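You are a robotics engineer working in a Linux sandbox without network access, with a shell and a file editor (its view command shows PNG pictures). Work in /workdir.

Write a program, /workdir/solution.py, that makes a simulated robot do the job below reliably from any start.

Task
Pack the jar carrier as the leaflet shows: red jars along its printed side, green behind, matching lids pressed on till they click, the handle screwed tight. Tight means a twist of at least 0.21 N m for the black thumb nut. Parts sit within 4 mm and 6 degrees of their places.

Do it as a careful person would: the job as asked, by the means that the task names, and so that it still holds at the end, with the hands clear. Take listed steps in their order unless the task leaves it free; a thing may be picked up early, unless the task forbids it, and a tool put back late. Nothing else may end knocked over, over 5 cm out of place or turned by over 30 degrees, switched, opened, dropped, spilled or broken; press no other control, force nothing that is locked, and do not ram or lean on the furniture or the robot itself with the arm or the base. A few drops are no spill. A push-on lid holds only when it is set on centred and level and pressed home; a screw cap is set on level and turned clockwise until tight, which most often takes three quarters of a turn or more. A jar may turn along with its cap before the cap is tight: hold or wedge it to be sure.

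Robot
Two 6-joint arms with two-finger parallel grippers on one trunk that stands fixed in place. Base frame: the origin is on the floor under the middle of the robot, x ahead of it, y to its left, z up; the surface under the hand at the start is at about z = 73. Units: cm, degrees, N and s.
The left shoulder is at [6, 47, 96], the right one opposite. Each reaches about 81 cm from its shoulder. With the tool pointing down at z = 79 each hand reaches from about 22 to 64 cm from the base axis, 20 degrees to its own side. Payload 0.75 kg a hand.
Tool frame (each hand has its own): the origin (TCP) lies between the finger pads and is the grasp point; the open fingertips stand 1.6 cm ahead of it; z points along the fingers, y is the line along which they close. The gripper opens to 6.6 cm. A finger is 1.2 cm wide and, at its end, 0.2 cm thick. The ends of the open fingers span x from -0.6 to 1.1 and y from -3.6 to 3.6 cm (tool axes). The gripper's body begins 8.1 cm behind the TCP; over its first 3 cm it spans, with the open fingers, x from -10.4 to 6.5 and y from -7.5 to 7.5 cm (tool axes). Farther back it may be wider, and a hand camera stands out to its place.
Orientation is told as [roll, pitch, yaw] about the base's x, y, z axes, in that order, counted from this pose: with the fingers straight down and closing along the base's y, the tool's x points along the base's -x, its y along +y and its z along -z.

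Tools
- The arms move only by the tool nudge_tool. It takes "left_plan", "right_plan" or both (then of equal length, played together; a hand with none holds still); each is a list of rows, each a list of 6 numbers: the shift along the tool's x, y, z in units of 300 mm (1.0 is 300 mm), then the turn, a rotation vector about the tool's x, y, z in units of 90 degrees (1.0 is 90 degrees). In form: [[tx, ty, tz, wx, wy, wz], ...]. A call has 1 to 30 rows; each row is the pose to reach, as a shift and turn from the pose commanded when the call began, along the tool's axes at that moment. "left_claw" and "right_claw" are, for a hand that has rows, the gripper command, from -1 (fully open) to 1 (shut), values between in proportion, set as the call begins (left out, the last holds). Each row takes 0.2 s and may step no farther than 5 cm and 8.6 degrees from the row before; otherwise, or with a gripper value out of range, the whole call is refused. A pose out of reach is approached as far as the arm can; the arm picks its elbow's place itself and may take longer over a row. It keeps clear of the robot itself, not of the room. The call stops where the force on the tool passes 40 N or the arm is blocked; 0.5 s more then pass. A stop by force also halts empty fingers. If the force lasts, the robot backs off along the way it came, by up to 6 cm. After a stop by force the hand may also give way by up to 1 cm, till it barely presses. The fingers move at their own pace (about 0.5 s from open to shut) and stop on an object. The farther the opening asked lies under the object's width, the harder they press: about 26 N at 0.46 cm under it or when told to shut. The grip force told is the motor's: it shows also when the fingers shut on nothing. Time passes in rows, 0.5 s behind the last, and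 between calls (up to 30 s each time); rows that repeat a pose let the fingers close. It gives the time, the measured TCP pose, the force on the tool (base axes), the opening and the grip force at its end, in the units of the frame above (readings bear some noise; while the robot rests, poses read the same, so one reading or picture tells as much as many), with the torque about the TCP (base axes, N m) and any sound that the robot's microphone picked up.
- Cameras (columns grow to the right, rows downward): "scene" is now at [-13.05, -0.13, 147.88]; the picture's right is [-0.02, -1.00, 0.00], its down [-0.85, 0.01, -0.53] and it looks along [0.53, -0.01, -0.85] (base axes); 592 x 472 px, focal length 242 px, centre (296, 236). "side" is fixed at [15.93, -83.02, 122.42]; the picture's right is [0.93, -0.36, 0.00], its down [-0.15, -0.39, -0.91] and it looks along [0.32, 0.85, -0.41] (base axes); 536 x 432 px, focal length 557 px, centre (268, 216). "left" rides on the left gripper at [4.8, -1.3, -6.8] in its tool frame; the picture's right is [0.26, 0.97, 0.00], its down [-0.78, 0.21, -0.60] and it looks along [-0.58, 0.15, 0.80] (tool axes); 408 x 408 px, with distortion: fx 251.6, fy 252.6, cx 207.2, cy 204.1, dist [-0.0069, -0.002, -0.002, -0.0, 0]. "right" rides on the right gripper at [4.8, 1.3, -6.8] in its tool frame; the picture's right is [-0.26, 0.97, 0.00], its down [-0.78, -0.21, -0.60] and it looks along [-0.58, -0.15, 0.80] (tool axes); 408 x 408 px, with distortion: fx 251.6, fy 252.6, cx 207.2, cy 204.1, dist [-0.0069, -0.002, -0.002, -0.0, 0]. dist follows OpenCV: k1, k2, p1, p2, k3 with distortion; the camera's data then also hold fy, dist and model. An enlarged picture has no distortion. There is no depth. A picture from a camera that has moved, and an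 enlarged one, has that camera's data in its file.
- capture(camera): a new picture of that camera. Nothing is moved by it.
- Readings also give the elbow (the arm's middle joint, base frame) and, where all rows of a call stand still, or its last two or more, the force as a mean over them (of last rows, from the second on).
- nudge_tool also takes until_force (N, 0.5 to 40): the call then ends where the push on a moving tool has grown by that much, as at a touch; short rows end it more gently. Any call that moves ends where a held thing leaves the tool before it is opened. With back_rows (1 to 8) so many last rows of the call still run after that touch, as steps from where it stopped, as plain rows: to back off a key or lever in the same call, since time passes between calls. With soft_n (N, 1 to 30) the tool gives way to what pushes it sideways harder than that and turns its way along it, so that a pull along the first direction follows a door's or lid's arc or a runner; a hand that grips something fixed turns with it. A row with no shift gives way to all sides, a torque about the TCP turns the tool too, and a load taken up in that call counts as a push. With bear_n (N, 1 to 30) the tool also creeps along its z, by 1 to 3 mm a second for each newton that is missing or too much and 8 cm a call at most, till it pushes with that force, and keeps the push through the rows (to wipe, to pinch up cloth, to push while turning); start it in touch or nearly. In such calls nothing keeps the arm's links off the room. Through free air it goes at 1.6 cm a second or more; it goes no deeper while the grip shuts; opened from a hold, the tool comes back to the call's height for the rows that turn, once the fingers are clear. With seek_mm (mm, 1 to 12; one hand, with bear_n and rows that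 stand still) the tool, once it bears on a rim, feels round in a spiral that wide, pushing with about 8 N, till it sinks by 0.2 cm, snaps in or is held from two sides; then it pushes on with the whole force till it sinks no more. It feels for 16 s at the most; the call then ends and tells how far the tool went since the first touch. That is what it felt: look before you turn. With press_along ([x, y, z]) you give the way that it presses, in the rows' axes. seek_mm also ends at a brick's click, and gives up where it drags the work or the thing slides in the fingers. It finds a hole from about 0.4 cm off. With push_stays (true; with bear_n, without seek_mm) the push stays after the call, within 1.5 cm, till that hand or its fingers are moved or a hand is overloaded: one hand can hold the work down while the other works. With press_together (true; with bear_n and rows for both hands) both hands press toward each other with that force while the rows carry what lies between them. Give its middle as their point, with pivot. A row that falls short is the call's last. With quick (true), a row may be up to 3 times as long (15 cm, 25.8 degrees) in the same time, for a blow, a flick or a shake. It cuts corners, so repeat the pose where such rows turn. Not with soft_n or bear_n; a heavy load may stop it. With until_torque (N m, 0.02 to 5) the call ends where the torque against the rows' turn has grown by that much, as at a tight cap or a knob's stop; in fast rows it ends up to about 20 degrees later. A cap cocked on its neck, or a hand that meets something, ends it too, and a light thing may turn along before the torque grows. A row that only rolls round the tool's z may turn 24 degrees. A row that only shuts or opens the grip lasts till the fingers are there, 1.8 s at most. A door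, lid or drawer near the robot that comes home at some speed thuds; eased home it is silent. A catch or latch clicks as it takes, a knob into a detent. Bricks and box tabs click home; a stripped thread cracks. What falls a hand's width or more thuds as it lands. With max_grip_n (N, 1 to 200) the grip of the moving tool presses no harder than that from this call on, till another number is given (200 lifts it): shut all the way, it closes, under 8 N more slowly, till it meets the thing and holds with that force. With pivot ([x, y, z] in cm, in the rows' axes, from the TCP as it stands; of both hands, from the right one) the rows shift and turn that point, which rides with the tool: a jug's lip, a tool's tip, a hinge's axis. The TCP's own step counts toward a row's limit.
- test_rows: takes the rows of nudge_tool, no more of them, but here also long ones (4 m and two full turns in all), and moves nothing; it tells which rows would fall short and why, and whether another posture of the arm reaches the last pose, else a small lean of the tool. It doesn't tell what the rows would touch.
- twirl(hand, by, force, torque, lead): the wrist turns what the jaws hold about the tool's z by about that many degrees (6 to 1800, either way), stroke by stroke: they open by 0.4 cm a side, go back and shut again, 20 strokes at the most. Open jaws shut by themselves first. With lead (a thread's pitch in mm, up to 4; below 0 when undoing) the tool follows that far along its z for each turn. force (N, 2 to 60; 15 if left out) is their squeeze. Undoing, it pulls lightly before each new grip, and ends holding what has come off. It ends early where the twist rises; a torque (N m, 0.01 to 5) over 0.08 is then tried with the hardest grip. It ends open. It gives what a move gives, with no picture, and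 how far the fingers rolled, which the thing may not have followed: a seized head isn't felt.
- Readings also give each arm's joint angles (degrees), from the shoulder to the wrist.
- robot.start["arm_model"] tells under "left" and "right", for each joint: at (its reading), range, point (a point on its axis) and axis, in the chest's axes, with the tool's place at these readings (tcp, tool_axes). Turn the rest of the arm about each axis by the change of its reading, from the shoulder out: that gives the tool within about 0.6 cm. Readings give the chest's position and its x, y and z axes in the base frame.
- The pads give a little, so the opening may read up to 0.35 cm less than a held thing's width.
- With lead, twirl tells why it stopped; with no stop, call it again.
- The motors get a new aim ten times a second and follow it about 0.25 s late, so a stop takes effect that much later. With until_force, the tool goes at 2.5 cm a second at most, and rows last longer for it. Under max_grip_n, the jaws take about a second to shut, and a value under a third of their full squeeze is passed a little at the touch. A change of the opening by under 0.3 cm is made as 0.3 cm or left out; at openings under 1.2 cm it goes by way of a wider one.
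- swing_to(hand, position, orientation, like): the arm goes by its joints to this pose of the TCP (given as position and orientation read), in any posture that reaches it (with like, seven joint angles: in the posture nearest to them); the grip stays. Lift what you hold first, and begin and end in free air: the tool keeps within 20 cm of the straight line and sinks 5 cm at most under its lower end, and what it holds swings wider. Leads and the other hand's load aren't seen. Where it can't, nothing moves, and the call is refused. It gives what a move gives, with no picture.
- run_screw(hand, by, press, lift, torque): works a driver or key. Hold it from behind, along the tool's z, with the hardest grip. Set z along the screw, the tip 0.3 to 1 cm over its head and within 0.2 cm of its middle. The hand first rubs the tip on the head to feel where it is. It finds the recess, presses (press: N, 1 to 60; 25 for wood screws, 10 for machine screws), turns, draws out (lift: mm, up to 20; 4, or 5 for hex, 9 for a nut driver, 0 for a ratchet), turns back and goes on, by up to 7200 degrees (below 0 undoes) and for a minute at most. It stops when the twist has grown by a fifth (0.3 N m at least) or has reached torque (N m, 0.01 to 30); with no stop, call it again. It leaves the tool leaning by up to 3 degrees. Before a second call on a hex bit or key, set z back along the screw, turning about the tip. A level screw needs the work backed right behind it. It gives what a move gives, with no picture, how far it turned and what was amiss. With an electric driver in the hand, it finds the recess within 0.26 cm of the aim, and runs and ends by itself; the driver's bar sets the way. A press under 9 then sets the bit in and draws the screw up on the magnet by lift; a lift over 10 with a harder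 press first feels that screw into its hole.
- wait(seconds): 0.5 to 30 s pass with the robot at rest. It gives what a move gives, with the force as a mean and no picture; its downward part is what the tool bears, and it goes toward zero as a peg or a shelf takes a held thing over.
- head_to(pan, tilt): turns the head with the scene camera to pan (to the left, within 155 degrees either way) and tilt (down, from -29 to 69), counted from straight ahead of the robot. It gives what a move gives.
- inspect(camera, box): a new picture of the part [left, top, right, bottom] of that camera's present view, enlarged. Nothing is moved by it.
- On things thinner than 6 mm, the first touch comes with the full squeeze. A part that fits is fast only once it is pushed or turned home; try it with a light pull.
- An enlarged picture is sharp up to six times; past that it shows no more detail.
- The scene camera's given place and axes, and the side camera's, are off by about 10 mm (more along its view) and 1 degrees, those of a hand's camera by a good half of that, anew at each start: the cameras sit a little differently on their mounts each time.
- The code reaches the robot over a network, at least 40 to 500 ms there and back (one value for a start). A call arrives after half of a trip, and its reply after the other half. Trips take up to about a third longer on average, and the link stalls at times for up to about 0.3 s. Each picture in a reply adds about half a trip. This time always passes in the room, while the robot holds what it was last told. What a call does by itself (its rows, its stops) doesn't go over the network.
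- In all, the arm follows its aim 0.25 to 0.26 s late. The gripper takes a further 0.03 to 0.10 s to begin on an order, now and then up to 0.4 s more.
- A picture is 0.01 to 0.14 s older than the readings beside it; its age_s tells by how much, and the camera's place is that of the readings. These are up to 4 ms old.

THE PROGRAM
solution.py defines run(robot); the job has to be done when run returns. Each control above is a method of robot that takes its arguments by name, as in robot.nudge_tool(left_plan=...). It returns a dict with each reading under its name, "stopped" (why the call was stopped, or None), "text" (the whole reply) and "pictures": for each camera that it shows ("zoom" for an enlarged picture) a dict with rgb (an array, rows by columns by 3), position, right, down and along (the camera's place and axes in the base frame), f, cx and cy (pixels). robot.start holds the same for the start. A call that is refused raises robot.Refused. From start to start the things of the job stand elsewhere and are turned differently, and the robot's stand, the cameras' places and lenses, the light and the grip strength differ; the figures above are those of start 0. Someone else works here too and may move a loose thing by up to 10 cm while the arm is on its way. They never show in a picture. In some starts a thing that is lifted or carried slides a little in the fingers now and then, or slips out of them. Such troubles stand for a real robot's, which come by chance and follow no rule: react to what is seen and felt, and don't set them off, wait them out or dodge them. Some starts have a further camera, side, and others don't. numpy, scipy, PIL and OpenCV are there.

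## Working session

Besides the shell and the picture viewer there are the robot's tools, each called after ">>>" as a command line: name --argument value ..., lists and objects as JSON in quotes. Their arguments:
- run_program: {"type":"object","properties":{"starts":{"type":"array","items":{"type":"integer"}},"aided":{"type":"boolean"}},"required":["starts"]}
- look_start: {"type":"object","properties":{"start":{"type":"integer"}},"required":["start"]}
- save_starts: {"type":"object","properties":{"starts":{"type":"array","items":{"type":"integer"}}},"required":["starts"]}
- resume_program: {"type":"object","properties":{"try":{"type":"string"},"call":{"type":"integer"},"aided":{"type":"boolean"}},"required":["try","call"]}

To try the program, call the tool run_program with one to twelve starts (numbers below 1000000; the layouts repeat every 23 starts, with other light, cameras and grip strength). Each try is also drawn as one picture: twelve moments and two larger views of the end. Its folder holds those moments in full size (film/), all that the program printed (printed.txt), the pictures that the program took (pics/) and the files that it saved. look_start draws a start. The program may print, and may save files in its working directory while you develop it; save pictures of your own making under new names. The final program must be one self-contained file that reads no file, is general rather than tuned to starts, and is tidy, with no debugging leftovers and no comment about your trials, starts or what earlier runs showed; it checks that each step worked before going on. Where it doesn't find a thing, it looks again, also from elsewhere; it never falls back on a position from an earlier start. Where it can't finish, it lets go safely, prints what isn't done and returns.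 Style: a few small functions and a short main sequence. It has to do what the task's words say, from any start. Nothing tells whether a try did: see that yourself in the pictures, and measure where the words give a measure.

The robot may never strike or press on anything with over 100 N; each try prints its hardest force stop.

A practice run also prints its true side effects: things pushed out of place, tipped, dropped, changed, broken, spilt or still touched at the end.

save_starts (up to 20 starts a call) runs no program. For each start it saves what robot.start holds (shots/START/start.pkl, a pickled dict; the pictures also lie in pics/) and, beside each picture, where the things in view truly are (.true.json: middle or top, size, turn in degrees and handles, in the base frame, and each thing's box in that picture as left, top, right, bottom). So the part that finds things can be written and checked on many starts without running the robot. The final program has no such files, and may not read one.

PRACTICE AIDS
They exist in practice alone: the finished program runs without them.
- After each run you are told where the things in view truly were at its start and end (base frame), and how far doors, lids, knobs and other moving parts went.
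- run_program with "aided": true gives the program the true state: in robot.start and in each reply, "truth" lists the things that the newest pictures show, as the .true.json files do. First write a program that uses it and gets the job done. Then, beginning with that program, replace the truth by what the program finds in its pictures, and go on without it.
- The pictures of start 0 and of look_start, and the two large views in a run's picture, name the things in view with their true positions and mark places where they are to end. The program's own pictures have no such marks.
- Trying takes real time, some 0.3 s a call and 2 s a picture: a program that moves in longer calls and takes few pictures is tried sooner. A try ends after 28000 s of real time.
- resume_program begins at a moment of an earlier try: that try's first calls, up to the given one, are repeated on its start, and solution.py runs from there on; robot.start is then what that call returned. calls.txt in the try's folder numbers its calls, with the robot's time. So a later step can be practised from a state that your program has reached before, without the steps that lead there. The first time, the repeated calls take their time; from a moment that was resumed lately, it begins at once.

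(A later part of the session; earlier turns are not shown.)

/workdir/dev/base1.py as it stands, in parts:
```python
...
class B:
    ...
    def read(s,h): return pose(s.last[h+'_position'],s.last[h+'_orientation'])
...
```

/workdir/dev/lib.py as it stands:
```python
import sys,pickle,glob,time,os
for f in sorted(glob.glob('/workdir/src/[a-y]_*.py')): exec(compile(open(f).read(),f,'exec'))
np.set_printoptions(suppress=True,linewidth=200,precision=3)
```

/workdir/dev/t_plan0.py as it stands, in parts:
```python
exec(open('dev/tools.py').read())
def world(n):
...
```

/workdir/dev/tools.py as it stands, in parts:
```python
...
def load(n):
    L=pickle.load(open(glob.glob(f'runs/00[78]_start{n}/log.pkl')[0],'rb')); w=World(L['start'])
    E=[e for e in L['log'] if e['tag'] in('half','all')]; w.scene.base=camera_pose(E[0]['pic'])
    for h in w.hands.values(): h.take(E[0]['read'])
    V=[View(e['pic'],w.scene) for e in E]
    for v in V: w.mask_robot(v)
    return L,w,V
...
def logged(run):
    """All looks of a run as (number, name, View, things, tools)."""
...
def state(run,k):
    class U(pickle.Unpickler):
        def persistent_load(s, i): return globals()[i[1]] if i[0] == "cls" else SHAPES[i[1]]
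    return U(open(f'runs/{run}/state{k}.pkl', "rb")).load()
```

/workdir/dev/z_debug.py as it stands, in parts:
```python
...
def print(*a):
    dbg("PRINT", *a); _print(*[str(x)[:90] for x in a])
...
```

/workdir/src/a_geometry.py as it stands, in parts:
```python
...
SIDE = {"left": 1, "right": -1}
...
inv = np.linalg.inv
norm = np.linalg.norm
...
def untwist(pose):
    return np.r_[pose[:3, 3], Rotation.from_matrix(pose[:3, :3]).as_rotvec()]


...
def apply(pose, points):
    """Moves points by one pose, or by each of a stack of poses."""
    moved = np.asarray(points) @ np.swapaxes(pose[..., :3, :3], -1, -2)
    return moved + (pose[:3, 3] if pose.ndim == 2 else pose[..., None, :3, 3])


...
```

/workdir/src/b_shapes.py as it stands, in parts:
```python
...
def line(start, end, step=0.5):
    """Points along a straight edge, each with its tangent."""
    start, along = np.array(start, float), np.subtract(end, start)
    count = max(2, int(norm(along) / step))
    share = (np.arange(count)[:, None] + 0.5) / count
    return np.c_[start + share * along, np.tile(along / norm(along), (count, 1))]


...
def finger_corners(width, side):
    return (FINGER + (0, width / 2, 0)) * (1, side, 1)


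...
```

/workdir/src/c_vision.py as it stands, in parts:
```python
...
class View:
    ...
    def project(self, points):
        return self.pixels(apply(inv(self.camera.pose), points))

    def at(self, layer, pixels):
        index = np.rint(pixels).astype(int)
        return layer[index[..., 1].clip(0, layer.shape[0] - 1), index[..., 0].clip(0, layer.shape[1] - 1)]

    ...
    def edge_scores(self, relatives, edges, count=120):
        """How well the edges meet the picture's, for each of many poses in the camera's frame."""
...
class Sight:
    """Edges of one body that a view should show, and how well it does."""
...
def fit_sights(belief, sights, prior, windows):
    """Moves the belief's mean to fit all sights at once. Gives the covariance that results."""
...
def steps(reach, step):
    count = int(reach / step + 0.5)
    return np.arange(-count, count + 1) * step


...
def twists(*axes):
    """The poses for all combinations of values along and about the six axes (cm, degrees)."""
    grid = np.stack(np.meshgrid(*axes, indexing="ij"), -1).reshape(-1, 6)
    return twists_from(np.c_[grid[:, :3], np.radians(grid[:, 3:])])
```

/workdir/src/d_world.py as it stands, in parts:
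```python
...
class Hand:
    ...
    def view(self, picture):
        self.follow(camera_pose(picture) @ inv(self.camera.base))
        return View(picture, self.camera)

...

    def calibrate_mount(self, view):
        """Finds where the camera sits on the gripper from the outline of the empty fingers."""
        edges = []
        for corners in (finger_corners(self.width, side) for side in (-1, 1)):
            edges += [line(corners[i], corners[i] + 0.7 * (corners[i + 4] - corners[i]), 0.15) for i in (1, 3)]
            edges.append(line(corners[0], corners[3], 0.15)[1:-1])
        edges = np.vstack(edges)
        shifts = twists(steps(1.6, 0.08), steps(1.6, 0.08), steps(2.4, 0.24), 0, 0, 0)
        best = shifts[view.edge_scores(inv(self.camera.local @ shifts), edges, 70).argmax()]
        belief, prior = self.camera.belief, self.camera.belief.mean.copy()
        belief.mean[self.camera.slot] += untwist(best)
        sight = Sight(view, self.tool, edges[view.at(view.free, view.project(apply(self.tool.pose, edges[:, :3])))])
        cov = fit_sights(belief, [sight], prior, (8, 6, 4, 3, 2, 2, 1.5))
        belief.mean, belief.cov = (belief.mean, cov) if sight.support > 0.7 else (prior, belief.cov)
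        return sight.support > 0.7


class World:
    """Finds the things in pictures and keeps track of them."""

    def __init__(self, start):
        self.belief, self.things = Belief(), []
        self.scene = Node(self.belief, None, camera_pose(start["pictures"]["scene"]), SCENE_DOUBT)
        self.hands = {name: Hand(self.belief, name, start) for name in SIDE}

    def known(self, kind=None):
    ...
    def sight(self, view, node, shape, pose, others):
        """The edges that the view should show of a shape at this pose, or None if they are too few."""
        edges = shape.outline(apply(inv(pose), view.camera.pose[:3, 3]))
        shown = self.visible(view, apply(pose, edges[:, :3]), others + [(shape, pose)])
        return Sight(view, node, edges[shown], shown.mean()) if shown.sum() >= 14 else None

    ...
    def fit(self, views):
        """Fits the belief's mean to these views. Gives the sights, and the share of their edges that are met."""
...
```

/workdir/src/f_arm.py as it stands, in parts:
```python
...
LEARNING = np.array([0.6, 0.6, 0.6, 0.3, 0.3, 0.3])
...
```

View /tmp/m.png

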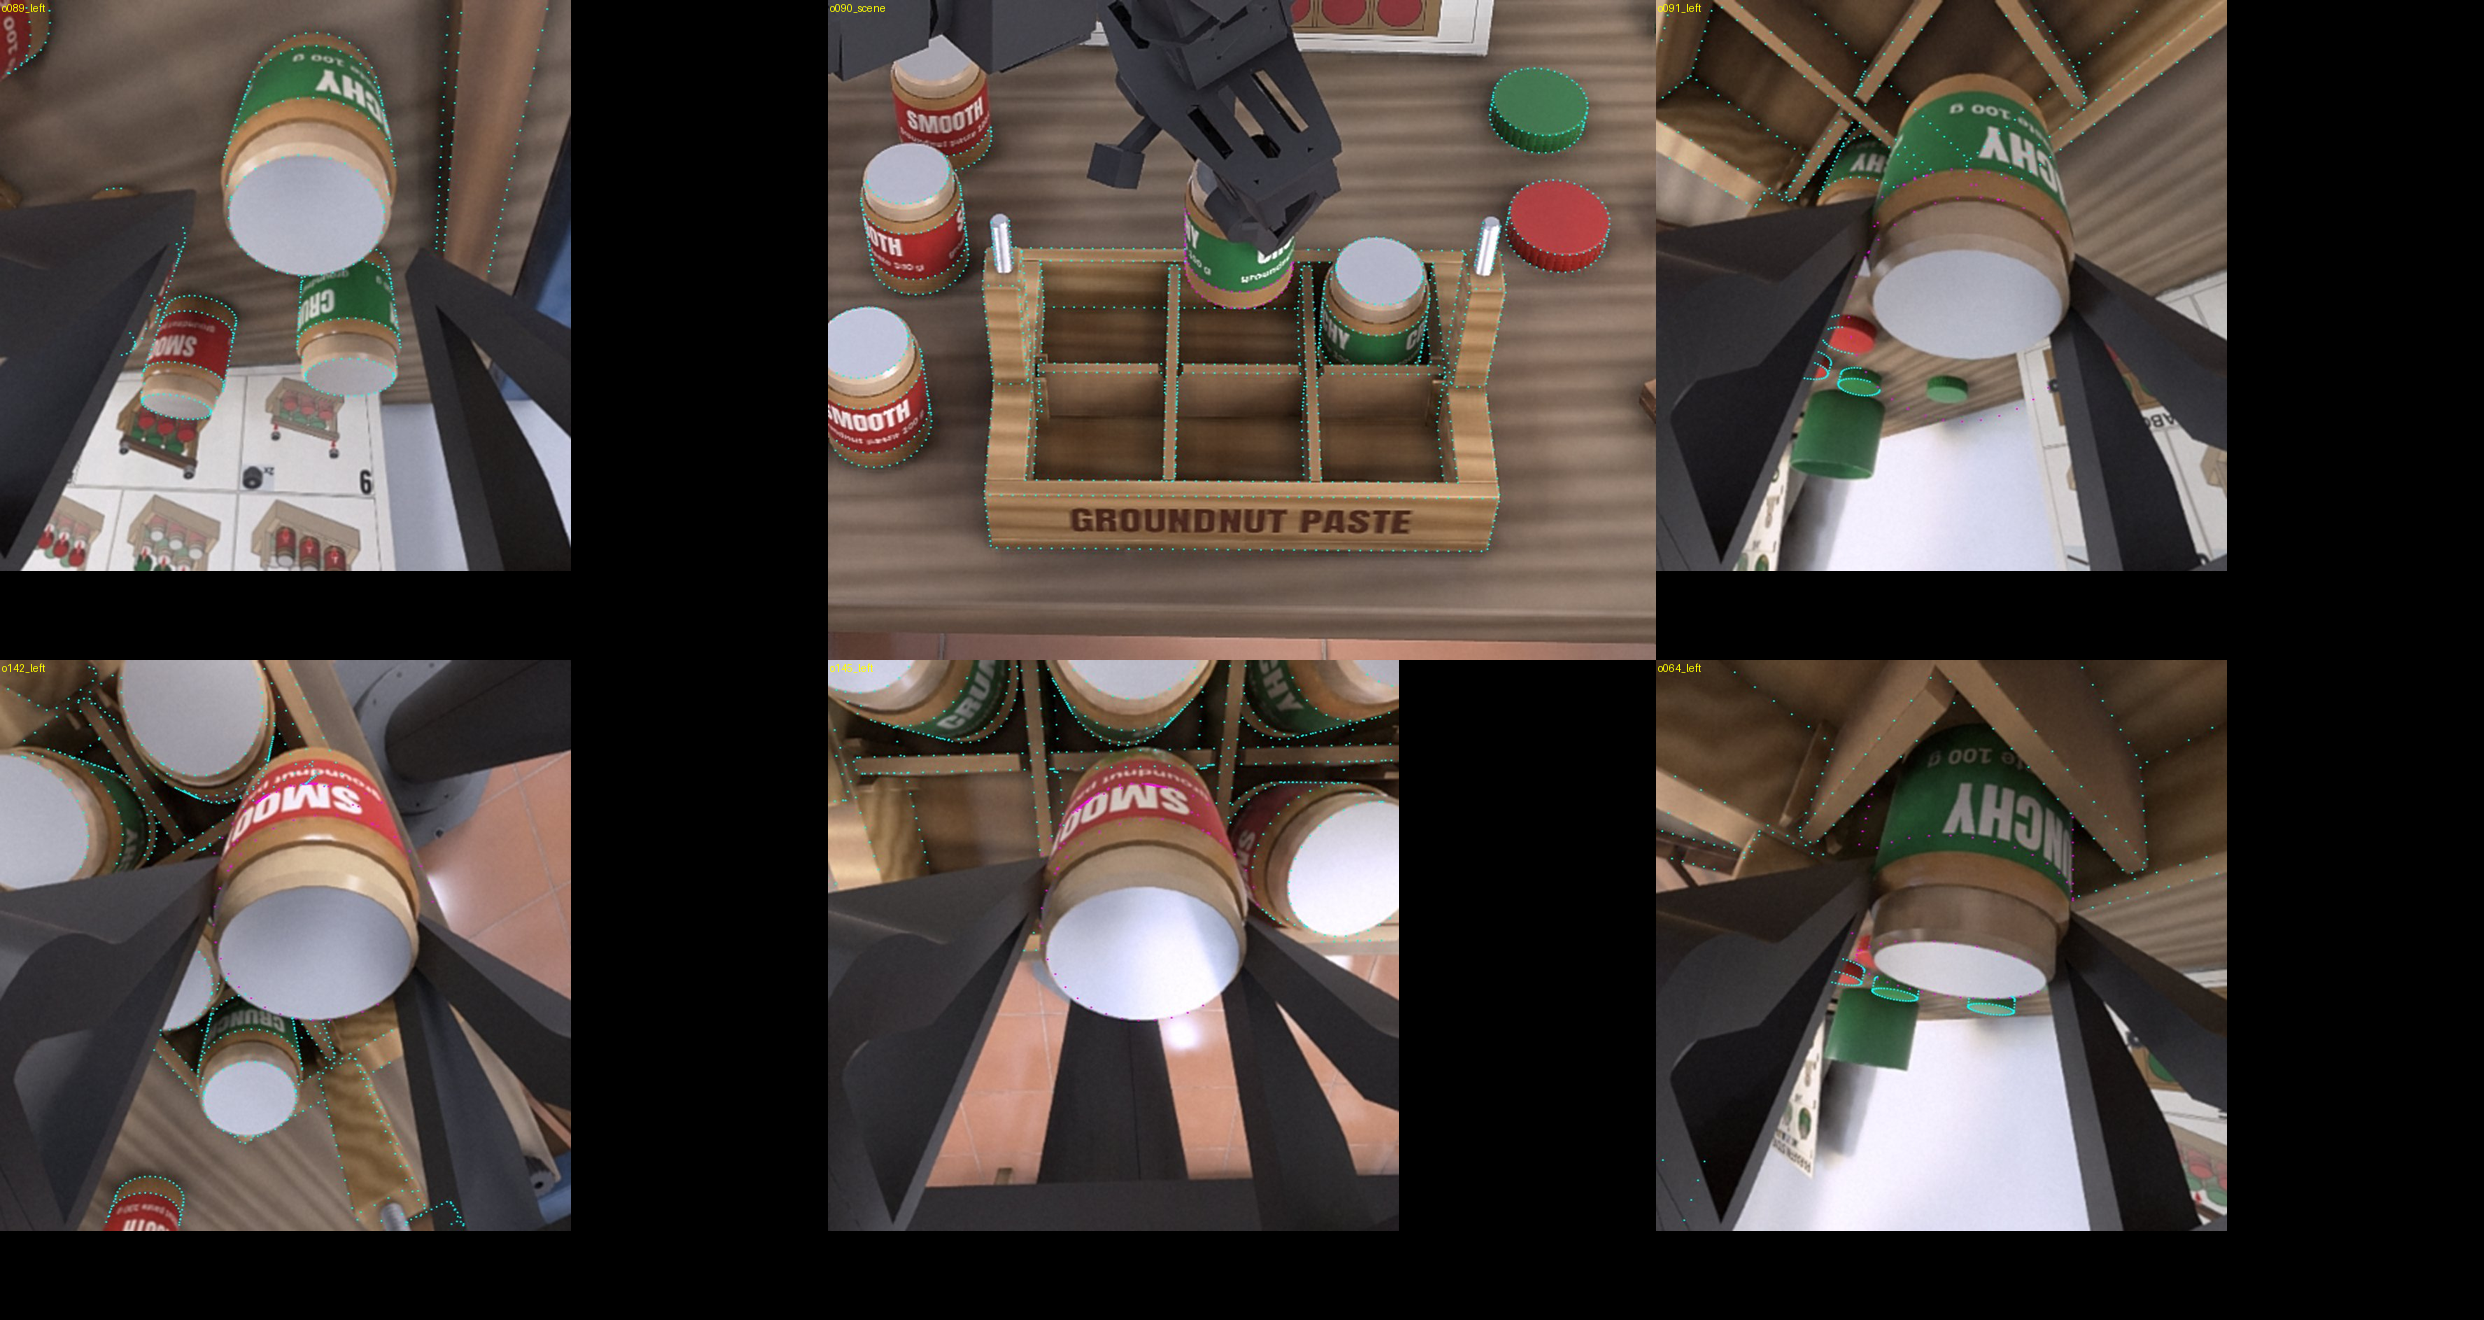

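```bash
cd /workdir; cat > /tmp/t.py <<'E'
exec(open('dev/tools.py').read())
np.set_printoptions(suppress=True,precision=2,linewidth=200)
for run in ['014_start7','014_start0','014_start1','014_start10','014_start9']:
  for k in (0,3,9,15):
    w=state(run,k)['world']
    print(run,k,*[f"{n} {w.belief.mean[h.camera.slot]*np.repeat((1,57.3),3)} sd {np.sqrt(np.diag(w.belief.cov)[h.camera.slot])[:3]}" for n,h in w.hands.items()])
L=logged('014_start7'); ims=[]
for k,name,v,things,tools in L:
    if k in (2,3,89,91,145):
        if name=='scene': continue
        im=cv2.resize(v.rgb,None,fx=2,fy=2,interpolation=cv2.INTER_CUBIC); im=(255*(im/255)**0.6).astype(np.uint8); pose,width=tools[name]
        for side in(-1,1):
            c=finger_corners(width,side)
            for a,b in [(0,1),(1,2),(2,3),(3,0),(0,4),(1,5),(2,6),(3,7)]:
                for p in v.project(apply(pose,line(c[a],c[b],0.15)[:,:3])): cv2.circle(im,tuple(np.round(((p+.5)*2-.5)*16).astype(int).tolist()),14,(0,255,255),-1,cv2.LINE_AA,4)
        ims.append(im[200:]); print(k,name,width)
cv2.imwrite('/tmp/m.png',np.vstack([np.hstack(ims[:2]),np.hstack(ims[-2:])])[...,::-1])
E
python3 /tmp/t.py
```

```text
014_start7 0 left [-0.17  0.1   0.31  0.3  -0.55  0.49] sd [0.06 0.04 0.03] right [ 0.44 -0.57 -0.89  0.14 -0.21 -0.21] sd [0.07 0.04 0.03]
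014_start7 3 left [-0.17  0.12  0.29  0.38 -0.58  0.5 ] sd [0.03 0.03 0.03] right [ 0.45 -0.6  -0.94 -0.07 -0.31 -0.26] sd [0.03 0.02 0.03]
014_start7 9 left [-0.26  0.09  0.22  0.31 -0.46  0.37] sd [0.02 0.02 0.02] right [ 0.46 -0.6  -0.93 -0.08 -0.38 -0.27] sd [0.03 0.02 0.03]
014_start7 15 left [-0.26  0.09  0.22  0.32 -0.45  0.37] sd [0.02 0.02 0.02] right [ 0.47 -0.61 -0.92 -0.1  -0.38 -0.26] sd [0.02 0.02 0.02]
014_start0 0 left [ 0.24  0.11 -0.42 -0.19  0.27 -0.27] sd [0.06 0.04 0.03] right [ 0.21 -0.09 -0.71 -0.03  0.45 -0.24] sd [0.06 0.04 0.03]
014_start0 3 left [ 0.21  0.08 -0.43 -0.45  0.46 -0.26] sd [0.04 0.03 0.03] right [ 0.19 -0.12 -0.74 -0.19  0.57 -0.24] sd [0.02 0.02 0.03]
014_start0 9 left [ 0.23  0.09 -0.44 -0.37  0.41 -0.24] sd [0.02 0.02 0.02] right [ 0.19 -0.12 -0.74 -0.2   0.56 -0.24] sd [0.02 0.02 0.03]
014_start0 15 left [ 0.22  0.09 -0.44 -0.36  0.41 -0.24] sd [0.02 0.02 0.02] right [ 0.19 -0.13 -0.73 -0.22  0.53 -0.26] sd [0.02 0.02 0.02]
014_start1 0 left [ 0.43  0.28  0.45 -0.3  -0.13  0.08] sd [0.05 0.04 0.02] right [-0.11 -0.27  0.51 -0.27 -0.12 -0.04] sd [0.05 0.04 0.03]
014_start1 3 left [ 0.44  0.26  0.44 -0.49 -0.12  0.08] sd [0.03 0.02 0.02] right [-0.11 -0.29  0.49 -0.35 -0.15 -0.06] sd [0.02 0.02 0.02]
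014_start1 9 left [ 0.45  0.27  0.44 -0.4  -0.15  0.08] sd [0.02 0.02 0.02] right [-0.12 -0.29  0.49 -0.34 -0.14 -0.06] sd [0.02 0.02 0.02]
014_start1 15 left [ 0.45  0.27  0.44 -0.39 -0.16  0.08] sd [0.02 0.02 0.02] right [-0.11 -0.29  0.5  -0.35 -0.16 -0.07] sd [0.02 0.02 0.02]
014_start10 0 left [ 0.58  0.16 -0.04  0.31 -0.02 -0.38] sd [0.05 0.04 0.03] right [0.01 0.07 0.39 0.32 0.08 0.07] sd [0.05 0.04 0.03]
014_start10 3 left [ 0.61  0.16 -0.04  0.37 -0.18 -0.4 ] sd [0.03 0.03 0.03] right [-0.03  0.09  0.37  0.53  0.24  0.05] sd [0.02 0.02 0.02]
014_start10 9 left [ 0.59  0.17 -0.03  0.46 -0.09 -0.4 ] sd [0.02 0.02 0.02] right [-0.03  0.09  0.36  0.54  0.26  0.06] sd [0.02 0.02 0.02]
014_start10 15 left [ 0.59  0.17 -0.03  0.47 -0.1  -0.4 ] sd [0.02 0.02 0.02] right [-0.02  0.09  0.37  0.53  0.17  0.04] sd [0.02 0.02 0.02]
014_start9 0 left [ 0.23  0.08  0.7  -0.42 -0.23 -0.19] sd [0.05 0.04 0.02] right [ 0.32  0.23  0.38 -0.56  0.03 -0.01] sd [0.05 0.04 0.03]
014_start9 3 left [ 0.3   0.06  0.7  -0.6  -0.69 -0.29] sd [0.04 0.03 0.02] right [ 0.35  0.21  0.37 -0.69 -0.18 -0.06] sd [0.02 0.02 0.02]
014_start9 9 left [ 0.27  0.05  0.69 -0.57 -0.42 -0.22] sd [0.02 0.02 0.02] right [ 0.35  0.21  0.37 -0.67 -0.17 -0.06] sd [0.02 0.02 0.02]
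014_start9 15 left [ 0.27  0.05  0.69 -0.57 -0.42 -0.22] sd [0.02 0.02 0.02] right [ 0.36  0.21  0.39 -0.68 -0.26 -0.08] sd [0.02 0.02 0.02]
2 left 6.59
3 right 6.59
89 left 6.37
91 left 4.86
145 left 4.86
```

View /tmp/m.png

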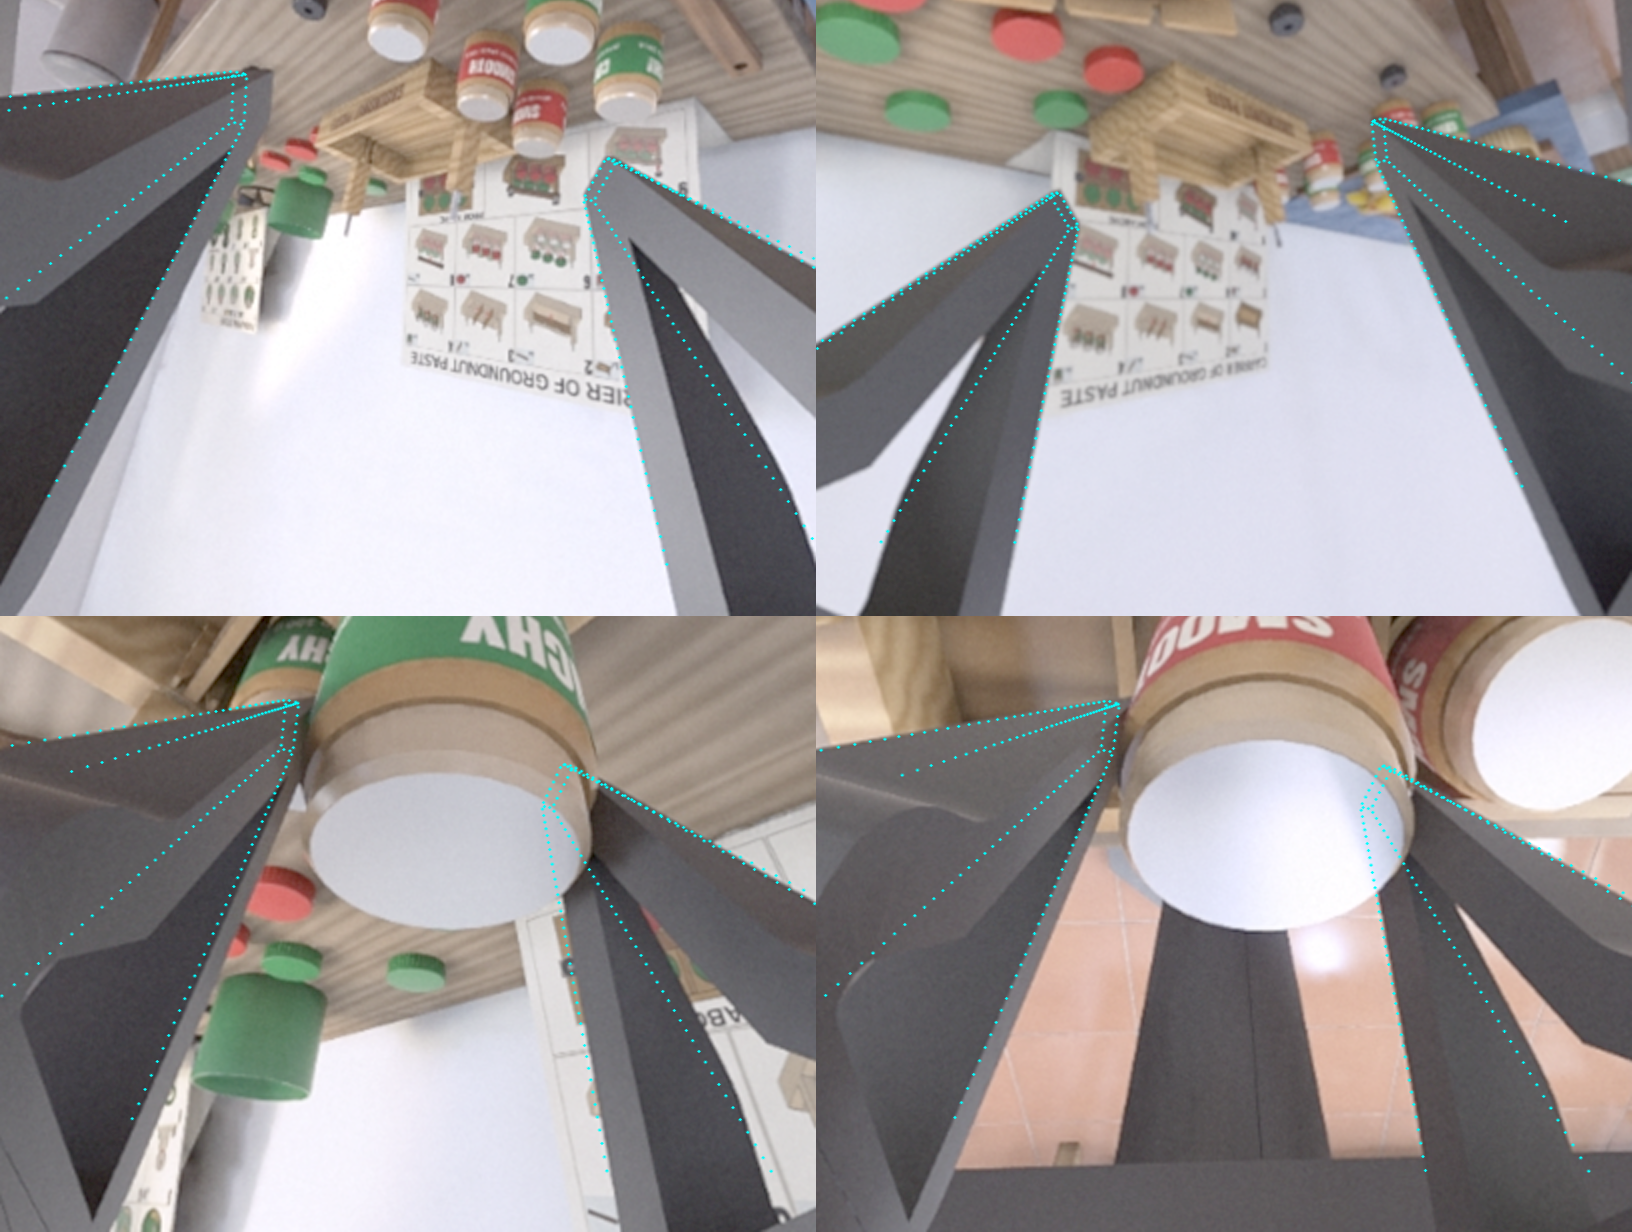

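```bash
cd /workdir; cat dev/lib.py dev/t_hand.py dev/par.sh; ls runs; ls shots | head -50 | tr '\n' ' '; python3 - <<'E'
import pickle,glob
L=pickle.load(open(glob.glob('runs/00[78]_start7/log.pkl')[0],'rb'))
print([(e['tag'],e.get('cam'),e['read']['left_gripper_width']) for e in L['log']])
E
```

```text
import sys,pickle,glob,time,os
for f in sorted(glob.glob('/workdir/src/[a-y]_*.py')): exec(compile(open(f).read(),f,'exec'))
np.set_printoptions(suppress=True,linewidth=200,precision=3)
exec(open('dev/tools.py').read())
for n in map(int,sys.argv[1:]):
    L=pickle.load(open(glob.glob(f'runs/00[78]_start{n}/log.pkl')[0],'rb')); w=pickle.load(open(f'/tmp/w{n}.pkl','rb')); t0=time.time()
    for t in w.things: t.shape=SHAPES[t.kind]
    print(n,end=' '); ims=[]
    for e in L['log']:
        if e['cam'] in SIDE:
            h=w.hands[e['cam']]; h.take(e['read']); v=h.view(e['pic'])
            if e['tag']=='park': print(e['cam'][0],int(h.calibrate_mount(v)),end=':')
            w.mask_robot(v); sup=w.track([v],[]); ims.append(overlay(v,w))
            print(f'{np.mean(list(sup.values())):.2f}/{min(sup.values()):.2f}/{len(sup)}',end=' ')
    for h in w.hands.values(): print(np.degrees([j.belief.mean[j.slot][3+'xyz'.index(a)] for j,a in zip(h.joints,JOINT_AXES)]).round(1),end='')
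    print(errs(w,L['start']['truth']),round(time.time()-t0,1))
    cv2.imwrite(f'/tmp/hand{n}.png',np.vstack([np.hstack(ims[:3]),np.hstack(ims[3:])])[...,::-1])
    pickle.dump(w,open(f'/tmp/wh{n}.pkl','wb'))
#!/bin/bash
# usage: par.sh script  -> runs on starts 0-19 in two halves
export OMP_NUM_THREADS=1 OPENBLAS_NUM_THREADS=1
python3 $1 0 1 2 3 4 5 6 7 8 9 > /tmp/o1 2>&1 &
python3 $1 10 11 12 13 14 15 16 17 18 19 > /tmp/o2 2>&1; wait; cat /tmp/o1 /tmp/o2 | sed 's/\b0\././g'
002_start0
003_start0
004_start0
005_start0
005_start15
005_start5
006_start5
007_start0
007_start1
007_start2
007_start3
007_start4
007_start5
007_start6
007_start7
007_start8
007_start9
008_start10
008_start11
008_start12
008_start13
008_start14
008_start15
008_start16
008_start17
008_start18
008_start19
009_start10
009_start9
010_start10
010_start3
011_start1
011_start10
011_start3
011_start9
012_start1
012_start10
012_start3
012_start9
013_start0
013_start1
013_start10
013_start2
013_start7
013_start9
014_start0
014_start1
014_start10
014_start2
014_start7
014_start9
0 1 10 11 12 13 14 15 16 17 18 19 2 3 4 5 6 7 8 9 [('', 'scene', 6.59), ('half', 'scene', 6.59), ('half', 'scene', 6.59), ('all', 'scene', 6.59), ('park', 'left', 6.59), ('cal', 'left', 6.59), ('cal', 'left', 6.59), ('park', 'right', 6.59), ('cal', 'right', 6.59), ('cal', 'right', 6.59)]
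```

```bash
cd /workdir; python3 - <<'E'
s=open('src/d_world.py').read()
old=s[s.index('    def calibrate_mount(self, view):'):s.index('class World:')]
new='''    def calibrate_mount(self, views):
        """Finds where the camera sits on the gripper from the outline of the open fingers. Tells how well that fits."""
        edges = []
        for corners in (finger_corners(self.width, side) for side in (-1, 1)):
            edges += [line(corners[i], corners[i] + 0.7 * (corners[i + 4] - corners[i]), 0.15) for i in (1, 3)]
            edges.append(line(corners[0], corners[3], 0.06)[2:-2])
        edges, belief, fits = np.vstack(edges), self.camera.belief, []
        prior, shifts = belief.mean.copy(), twists(steps(1.6, 0.08), steps(1.6, 0.08), steps(2.4, 0.24), 0, 0, 0)
        shifts = shifts[np.argsort(-sum(view.edge_scores(inv(self.camera.local @ shifts), edges, 70) for view in views))]
        for _ in range(12):
            belief.mean = prior.copy()
            belief.mean[self.camera.slot] += untwist(shifts[0])
            shown = views[0].at(views[0].free, views[0].project(apply(self.tool.pose, edges[:, :3])))
            sights = [Sight(view, self.tool, edges[shown]) for view in views]
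            cov = fit_sights(belief, sights, prior, (6, 4, 3, 2, 2, 1.5))
            fits.append((np.mean([sight.support for sight in sights]), belief.mean, cov))
            shifts = shifts[norm((shifts - shifts[0])[:, :3, 3] * (1, 1, 0.6), axis=1) > 0.25]
        self.fits = fits
        support, belief.mean, belief.cov = max(fits, key=lambda fit: fit[0])
        return support


'''
open('src/d_world.py','w').write(s.replace(old,new))
open('dev/t_mount.py','w').write('''exec(open('dev/tools.py').read())
np.set_printoptions(precision=2)
for n in map(int,sys.argv[1:]):
    L=pickle.load(open(glob.glob(f'runs/00[78]_start{n}/log.pkl')[0],'rb'))
    for name in SIDE:
        P=[L['start']['pictures'][name]]+[e['pic'] for e in L['log'] if e['cam']==name]; R=[]; t0=time.time()
        for pics in (P[:2],P[2:]):
            w=World(L['start']); h=w.hands[name]; s=h.calibrate_mount([h.view(p) for p in pics]); m=w.belief.mean[h.camera.slot]
            rival=max([f[0] for f in h.fits if norm((f[1][h.camera.slot]-m)[:3])>0.15],default=0); R.append((s,rival,m,sum(norm((f[1][h.camera.slot]-m)[:3])<0.1 for f in h.fits)))
        print(n,name[0],*[f"{s:.2f}/{r:.2f}/{c}" for s,r,m,c in R],R[0][2][:3],f"diff {norm((R[0][2]-R[1][2])[:3]):.2f}",round(time.time()-t0,1))
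''')
E
dev/par.sh dev/t_mount.py
```

```text
0 l .99/.88/2 .98/.85/2 [ .21  .11 -.42] diff .01 2.4
0 r .98/.86/2 1.00/.87/3 [ .2  -.09 -.72] diff .01 2.3
1 l .96/.72/1 .98/.80/1 [.42 .31 .44] diff .01 2.2
1 r 1.00/.76/2 .99/.82/1 [-.08 -.26  .51] diff .02 2.2
2 l .97/.81/1 .98/.82/1 [-.18  .26  1.2 ] diff .01 2.1
2 r .96/.78/1 1.00/.80/1 [-.44 -.35  .66] diff .01 2.3
3 l .98/.87/2 1.00/.88/2 [ .39  .4  -.46] diff .02 2.2
3 r .98/.74/1 .98/.80/2 [ .25 -.08  .44] diff .01 2.2
4 l .99/.87/1 .98/.78/2 [ .08 -.07  .19] diff .01 2.3
4 r .98/.79/1 1.00/.85/1 [ .19 -.06  .5 ] diff .01 2.2
5 l .98/.83/2 .99/.85/2 [ .06  .07 -.33] diff .02 2.4
5 r .98/.82/1 1.00/.74/2 [ .17 -.12  1.15] diff .01 2.4
6 l .97/.83/1 .98/.85/2 [-.1   .09  .13] diff .01 2.2
6 r .99/.88/2 1.00/.88/3 [ .32  .35 -.01] diff .02 2.1
7 l .97/.85/2 .97/.89/2 [-.51  .25 -.37] diff .02 2.2
7 r .99/.89/2 .96/.82/2 [ .43 -.56 -.94] diff .01 2.1
8 l .97/.87/1 .99/.90/2 [-.08 -.08 -.44] diff .03 2.2
8 r .95/.77/1 .99/.79/1 [-.58  .09  .62] diff .02 2.1
9 l .98/.78/1 .99/.83/1 [.21 .07 .7 ] diff .01 2.1
9 r 1.00/.83/2 1.00/.86/3 [.34 .23 .38] diff .02 2.1
10 l .98/.86/1 .98/.86/1 [ .56  .16 -.03] diff .01 2.4
10 r .99/.75/1 1.00/.82/2 [.02 .08 .39] diff .00 2.5
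11 l .97/.87/1 .99/.91/2 [ .12 -.16 -.56] diff .01 2.3
11 r .99/.87/2 .97/.88/2 [-.09  .06 -.52] diff .01 2.3
12 l .98/.78/2 1.00/.84/1 [-.05  .39  .99] diff .01 2.2
12 r .99/.78/2 1.00/.82/2 [ .   -.58  .48] diff .02 2.4
13 l .95/.80/2 .96/.79/1 [-.71 -.98 -.  ] diff .02 2.3
13 r .96/.87/2 .99/.94/2 [-.67  .63 -1.07] diff .00 2.1
14 l .94/.76/1 .99/.77/1 [.13 .06 .27] diff .03 2.3
14 r 1.00/.83/1 .99/.81/1 [-.06  .09  .66] diff .00 2.3
15 l .99/.83/1 .99/.85/1 [ .29 -.18  .27] diff .01 2.2
15 r .91/.81/1 .98/.84/2 [-.07  .42  .17] diff .02 2.2
16 l .97/.83/2 .99/.81/2 [-.24  .33  .56] diff .01 2.2
16 r .97/.79/1 .98/.78/2 [ .26 -.26  .81] diff .00 2.0
17 l .98/.89/2 1.00/.90/3 [ .32 -.01 -.99] diff .04 2.2
17 r .99/.84/2 .97/.88/2 [ .38 -.    .07] diff .01 2.1
18 l 1.00/.84/1 1.00/.86/2 [ .37  .02 -.46] diff .01 2.2
18 r .98/.84/2 .99/.88/2 [-.29 -.5  -1.11] diff .04 2.1
19 l .96/.87/1 .92/.83/1 [-.74  .83 -.71] diff .02 2.2
19 r .98/.83/2 1.00/.83/2 [-.09 -.04  .57] diff .01 2.2
```

```bash
cd /workdir; awk '/SEAT rack/{f=1} f' runs/014_start2/log.txt | cut -c1-175 | head -24;  awk '/SEAT rack/{f++} f>1' runs/014_start2/log.txt | grep -v " move " | cut -c1-175 | head -32; n=$(grep -n PRINT runs/014_start0/log.txt | sed -n 1p | cut -d: -f1); sed -n "$((n-3)),$((n+12))p" runs/014_start0/log.txt | cut -c1-160
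```

```text
 185  375.3 SEAT rack [-3.31  0.05  0.6 ]
 186  381.2  move r [16] to [ 36.11 -30.81  77.15] lean 12 err [-0.7   0.77  0.91] 2.0 dq [ 0.55 -1.89  1.07  3.39  0.88 -2.18] F [-5.2, -4.3, 22.0] w 0.4
 187  382.5  press r 3 err [-0.56  0.84  0.88] 2.0 dq [ 0.6  -1.66  0.7   3.14  1.   -1.49] F [-8.8, -4.2, 25.2] T [-0.04, 0.18, 0.02] w 0.4
 188  383.7  press r 6 err [-0.49  0.87  0.9 ] 2.1 dq [ 0.59 -1.66  0.65  3.27  0.91 -1.51] F [-8.4, -4.7, 28.3] T [-0.24, 0.33, 0.01] w 0.4
 189  385.0  press r 10 err [-0.41  0.92  0.87] 2.2 dq [ 0.54 -1.54  0.58  3.66  0.78 -2.01] F [-5.7, -3.2, 28.6] T [-0.21, 0.3, 0.07] w 0.4
 190  386.4  grip r (1.4,) w 1.4 f 0.0 F [-0.5, 0.4, 0.8]
 191  388.5  move r [6] to [ 35.25 -30.31  81.12] lean 13 err [-0.31  0.52  0.36] 1.7 dq [ 0.13 -0.59  0.3   2.39  0.45 -1.18] F [-0.2, 0.1, -3.2] w 1.4
 192  390.6  move r [6] to [ 30. -38. 100.] lean 40 err [-0.23 -0.17 -0.25] 3.2 dq [-2.77  0.59  1.12  3.03  1.72 -2.5 ] F [0.3, -0.2, -1.4] w 1.4
 192  390.6 FIND_THINGS
 195  390.6   look#80 scene mean 0.94 n19 red jar 0.94 d[ 0.01 -0.    0.  ]; green jar 0.90 d[0.01 0.   0.  ]; red jar 0.91 d[ 0.   -0.01  0.  ] 
 195  390.6   look#81 scene mean 0.94 n19 red jar 0.94 d[ 0. -0.  0.]; green jar 0.90 d[ 0. -0.  0.]; red jar 0.91 d[ 0. -0.  0.] 
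 195  390.6 SURVEY lacking ['short divider']
 195  390.6   look#82 scene mean 0.94 n20 short divider 0.91 d[-0.02  0.76  0.  ] 
 195  390.6 PULL [41.  0. 73.]
 196  397.9  move l [11] to [37.18  2.91 81.12] lean 0 err [-0.27  0.2  -0.64] 0.4 dq [-0.06  0.17  1.   -0.15 -0.77  0.11] F [-2.7, 4.4, 0.3] w 2.2
 197  397.9   look#83 scene mean 0.94 n5 carrier 0.93 d[-0.  0.  0.] 
 198  397.9   look#84 left mean 0.72 n3 carrier -1.00 d[-0.17 -0.11 -0.  ] LOW short divider:0.49
 199  400.6  move l [1, 2] to [37.16  2.92 79.52] lean 0 err [ 0.06 -0.02 -0.29] 0.2 dq [ 0.    0.49 -0.35  0.12  0.01 -0.09] F [-0.7, 1.0, 0.4] w 2.2
 200  400.6   look#85 left mean 0.70 n3 carrier -1.00 d[ 0.   -0.09  0.  ] LOW short divider:0.28
 201  403.4  move l [1, 4] to [37.15  2.85 77.33] lean 0 err [ 0.12 -0.11  0.19] 0.1 dq [ 0.02  0.11 -0.6   0.04  0.44 -0.  ] F [0.3, 0.1, 0.9] w 2.2
 202  404.8  grip l (0,) w 0.76 f 32.7 F [-1.1, 2.4, 4.0]
 203  407.3  move l [8] to [34.35  0.15 77.44] lean 0 err [0.57 0.29 0.03] 0.8 dq [ 0.62 -0.07  0.07  0.14 -0.2  -0.22] F [-2.5, 6.9, 2.1] w 0.76
 204  408.5  grip l (1.76,) w 1.76 f 0.5 F [-2.1, 4.8, 0.5]
 205  410.5  move l [6] to [34.41  0.15 81.57] lean 0 err [ 0.04 -0.04 -0.17] 0.4 dq [-0.06  0.5  -0.62  0.19  0.4  -0.37] F [0.6, 1.0, -2.5] w 1.76
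 249  481.7 SEAT rack [-3.8   1.72  0.56]
 251  488.2  press r 3 err [-0.43  0.56  0.67] 1.4 dq [ 0.38 -1.17  0.23  2.37  1.02 -1.13] F [-6.7, -3.8, 22.2] T [-0.17, 0.2, -0.01] w 0.4
 252  489.5  press r 6 err [-0.38  0.57  0.67] 1.5 dq [ 0.33 -1.21  0.34  2.56  0.7  -1.45] F [-4.2, -2.4, 20.8] T [-0.23, 0.17, -0.01] w 0.4
 253  490.7  press r 10 err [-0.33  0.59  0.67] 1.6 dq [ 0.27 -1.17  0.27  2.72  0.68 -1.64] F [-5.3, -1.6, 25.4] T [-0.15, 0.13, -0.04] w 0.4
 254  492.6  grip r (1.4,) w 1.4 f 0.0 F [-0.4, 0.5, 8.4]
 256  496.5 FIND_THINGS
 259  496.5   look#107 scene mean 0.93 n19 red jar 0.94 d[ 0. -0.  0.]; green jar 0.91 d[0.01 0.   0.  ]; red jar 0.90 d[0. 0. 0.] 
 259  496.5   look#108 scene mean 0.93 n19 red jar 0.94 d[-0. -0.  0.]; green jar 0.91 d[-0. -0.  0.]; red jar 0.90 d[-0. -0.  0.] 
 259  496.5 SURVEY lacking ['short divider']
 259  496.5   look#109 scene mean 0.94 n20 short divider 0.87 d[0.31 0.29 0.  ] 
 259  496.5 PICK short divider right at [ 36.17 -26.22] cost 5.8 lean 21 tcp [-0.   -2.22  3.52]
 261  501.5   look#110 scene mean 0.94 n8 short divider 0.83 d[-0.01  0.05  0.  ] 
 262  501.5   look#111 right mean 0.78 n9 short divider 0.58 d[-0.64 -0.19  0.04] LOW rack:0.35
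 264  505.3   look#112 right mean 0.74 n8 short divider 0.25 d[-0.02 -0.01 -0.02] LOW short divider:0.25
 266  509.1   look#113 right mean 0.75 n8 short divider 0.28 d[ 0.01 -0.    0.01] LOW short divider:0.28
 268  512.0   look#114 right mean 0.79 n8 short divider 0.59 d[ 0.79  0.97 -0.  ] 
 270  514.8   look#115 right mean 0.73 n10 short divider 0.12 d[0.01 0.01 0.02] LOW short divider:0.12
 272  520.5  grip r (0,) w 0.0 f 24.8 F [-1.4, -0.5, 1.1]
 272  520.5 PRINT Looking again: the fingers did not close on the short divider
 272  520.5 CLEAR_HANDS
 273  522.0  grip r (1.0,) w 1.01 f 0.1 F [1.5, 0.7, 1.7]
 275  525.7 FIND_THINGS
 278  525.7   look#116 scene mean 0.90 n20 red jar 0.94 d[0. 0. 0.]; green jar 0.90 d[-0. -0.  0.]; red jar 0.92 d[ 0. -0.  0.] LOW short divider:0.27
 278  525.7   look#117 scene mean 0.90 n20 red jar 0.94 d[-0. -0.  0.]; green jar 0.90 d[-0. -0.  0.]; red jar 0.92 d[-0. -0.  0.] LOW short divider:0.26
 278  525.7 SURVEY lacking []
 278  525.7 PICK short divider right at [ 36.32 -25.33] cost 5.8 lean 21 tcp [-0.   -2.22  3.52]
 280  530.5   look#118 scene mean 0.84 n8 short divider 0.17 d[0. 0. 0.] LOW short divider:0.17
 281  530.5   look#119 right mean 0.77 n9 short divider 0.49 d[-0.59 -1.39  0.01] LOW short divider:0.49
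 281  530.5 PRINT Looking again: the short divider is not where it was
 281  530.5 CLEAR_HANDS
 282  534.4 FIND_THINGS
 285  534.4   look#120 scene mean 0.90 n20 red jar 0.93 d[-0. -0.  0.]; green jar 0.89 d[-0. -0.  0.]; red jar 0.92 d[-0. -0.  0.] LOW short divider:0.22
 211  379.0  grip l (0,) w 4.88 f 25.3 F [-0.7, -0.6, 3.6]
 211  379.0 BRING carrier [3.3 6.6 0.8]
 212  380.8    TEXT nudge_tool stopped in row 6 (left hand): the held thing left the tool; the commanded pose is now the measured one
 212  380.8 PRINT Looking again: stopped in row 6 (left hand): the held thing left the tool; the commanded pose is now the measured one
 212  380.8 CLEAR_HANDS
 213  382.2  grip l (1.0,) w 1.0 f 0.0 F [-1.1, 0.8, -0.1]
 214  383.8  move l [4] to [42.03 24.88 94.41] lean 0 err [-0.18  0.14 -0.24] 0.2 dq [ 0.04 -0.14  0.69 -0.03 -0.34  0.05] F [0.2, -0.2, -2.4] w 1.0
 215  386.6  move l [6] to [ 30.  38. 100.] lean 40 err [0.05 0.01 0.3 ] 1.1 dq [-0.44 -0.46 -0.44  0.71 -0.1  -0.26] F [2.0, -0.6, 1.9] w 1.0
 215  386.6 FIND_THINGS
 218  386.6   look#90 scene mean 0.93 n19 red jar 0.86 d[ 0.01 -0.01  0.  ]; red jar 0.88 d[ 0.01 -0.    0.  ]; red jar 0.88 d[0.01 0.   0.  ] 
 218  386.6   look#91 scene mean 0.93 n20 green jar 0.91 d[ 0. -0.  0.]; red jar 0.86 d[-0. -0.  0.]; red jar 0.88 d[-0. -0.  0.] 
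 218  386.6 SURVEY lacking []
 218  386.6 PICK green jar left at [41.68 25.02] cost 4.1 lean 0 tcp [0.15 0.   6.  ]
 219  391.7  move l [7] to [41.81 24.94 83.4 ] lean 0 err [-0.03  0.08 -0.65] 1.0 dq [ 0.19  1.1  -0.36 -0.32  0.17  0.18] F [-2.8, 1.2, 1.1] w 6.4
 220  391.7   look#92 scene mean 0.92 n7 green jar 0.90 d[-0.01  0.    0.  ] 
 221  391.7   look#93 left mean 0.89 n5 green jar 0.84 d[ 0.05  0.02 -0.05] 
```

```bash
cd /workdir; cat > /tmp/t.py <<'E'
exec(open('dev/tools.py').read())
np.set_printoptions(suppress=True,precision=2,linewidth=200)
for run in ['014_start0','014_start1','014_start10','014_start9','014_start7']:
    f=open(f'runs/{run}/moves.pkl','rb'); M=[]
    try:
        while True: M.append(pickle.load(f))
    except EOFError: pass
    for h in SIDE:
        B=np.array([m['bias'] for m in M if m['hand']==h]); D=np.diff(B,axis=0)/LEARNING; D=D[np.abs(D).sum(1)>0]
        print(run,h[0],'bias mean',B.mean(0),'max',np.abs(B).max(0),'res sd',D.std(0),'sat',(np.abs(D)>0.99).mean(0))
E
python3 /tmp/t.py; grep -h "TRUE.*lid" runs/014_start*/log.txt | awk '{print $NF,$(NF-1)}' | sort | uniq -c
```

```text
014_start0 l bias mean [ 0.15 -0.03 -0.41  0.08  0.19  0.07] max [0.65 0.65 1.35 0.34 0.69 0.29] res sd [0.28 0.41 0.51 0.24 0.34 0.34] sat [0.   0.02 0.08 0.   0.02 0.  ]
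014_start0 r bias mean [-0.1   0.21 -0.77  0.02  0.28 -0.15] max [0.36 0.81 2.14 0.28 0.67 0.43] res sd [0.2  0.37 0.52 0.2  0.37 0.28] sat [0.   0.04 0.13 0.   0.01 0.  ]
014_start1 l bias mean [ 0.    0.09  0.07 -0.01 -0.15 -0.02] max [0.16 0.54 0.73 0.18 0.4  0.2 ] res sd [0.19 0.39 0.42 0.23 0.3  0.28] sat [0.   0.02 0.04 0.   0.   0.  ]
014_start1 r bias mean [ 0.01 -0.07  0.11  0.   -0.13  0.04] max [0.2  0.63 0.81 0.28 0.41 0.23] res sd [0.13 0.39 0.44 0.22 0.34 0.25] sat [0.   0.04 0.04 0.   0.01 0.  ]
014_start10 l bias mean [-0.03  0.04  0.06 -0.04 -0.04  0.02] max [0.24 0.56 0.47 0.24 0.21 0.24] res sd [0.18 0.32 0.32 0.17 0.29 0.23] sat [0.   0.02 0.   0.   0.   0.  ]
014_start10 r bias mean [-0.01 -0.02 -0.06  0.05  0.04 -0.04] max [0.18 0.38 0.54 0.15 0.24 0.22] res sd [0.15 0.27 0.29 0.21 0.25 0.23] sat [0. 0. 0. 0. 0. 0.]
014_start9 l bias mean [-0.   -0.    0.1  -0.05 -0.05  0.01] max [0.31 0.49 0.56 0.14 0.27 0.16] res sd [0.15 0.34 0.41 0.15 0.3  0.2 ] sat [0.   0.03 0.03 0.   0.   0.  ]
014_start9 r bias mean [-0.01  0.05 -0.11 -0.    0.    0.03] max [0.22 0.55 0.91 0.2  0.35 0.29] res sd [0.16 0.34 0.39 0.2  0.32 0.27] sat [0. 0. 0. 0. 0. 0.]
014_start7 l bias mean [-0.01  0.05 -0.02 -0.14  0.05  0.05] max [0.28 0.71 0.91 1.43 0.37 1.22] res sd [0.21 0.45 0.46 0.39 0.37 0.42] sat [0.   0.08 0.07 0.07 0.02 0.08]
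014_start7 r bias mean [ 0.03 -0.07  0.04 -0.01 -0.04  0.06] max [0.45 0.46 0.77 0.18 0.42 0.22] res sd [0.22 0.37 0.48 0.19 0.36 0.24] sat [0.   0.05 0.05 0.   0.04 0.  ]
     83 81.0] [79.5,
```

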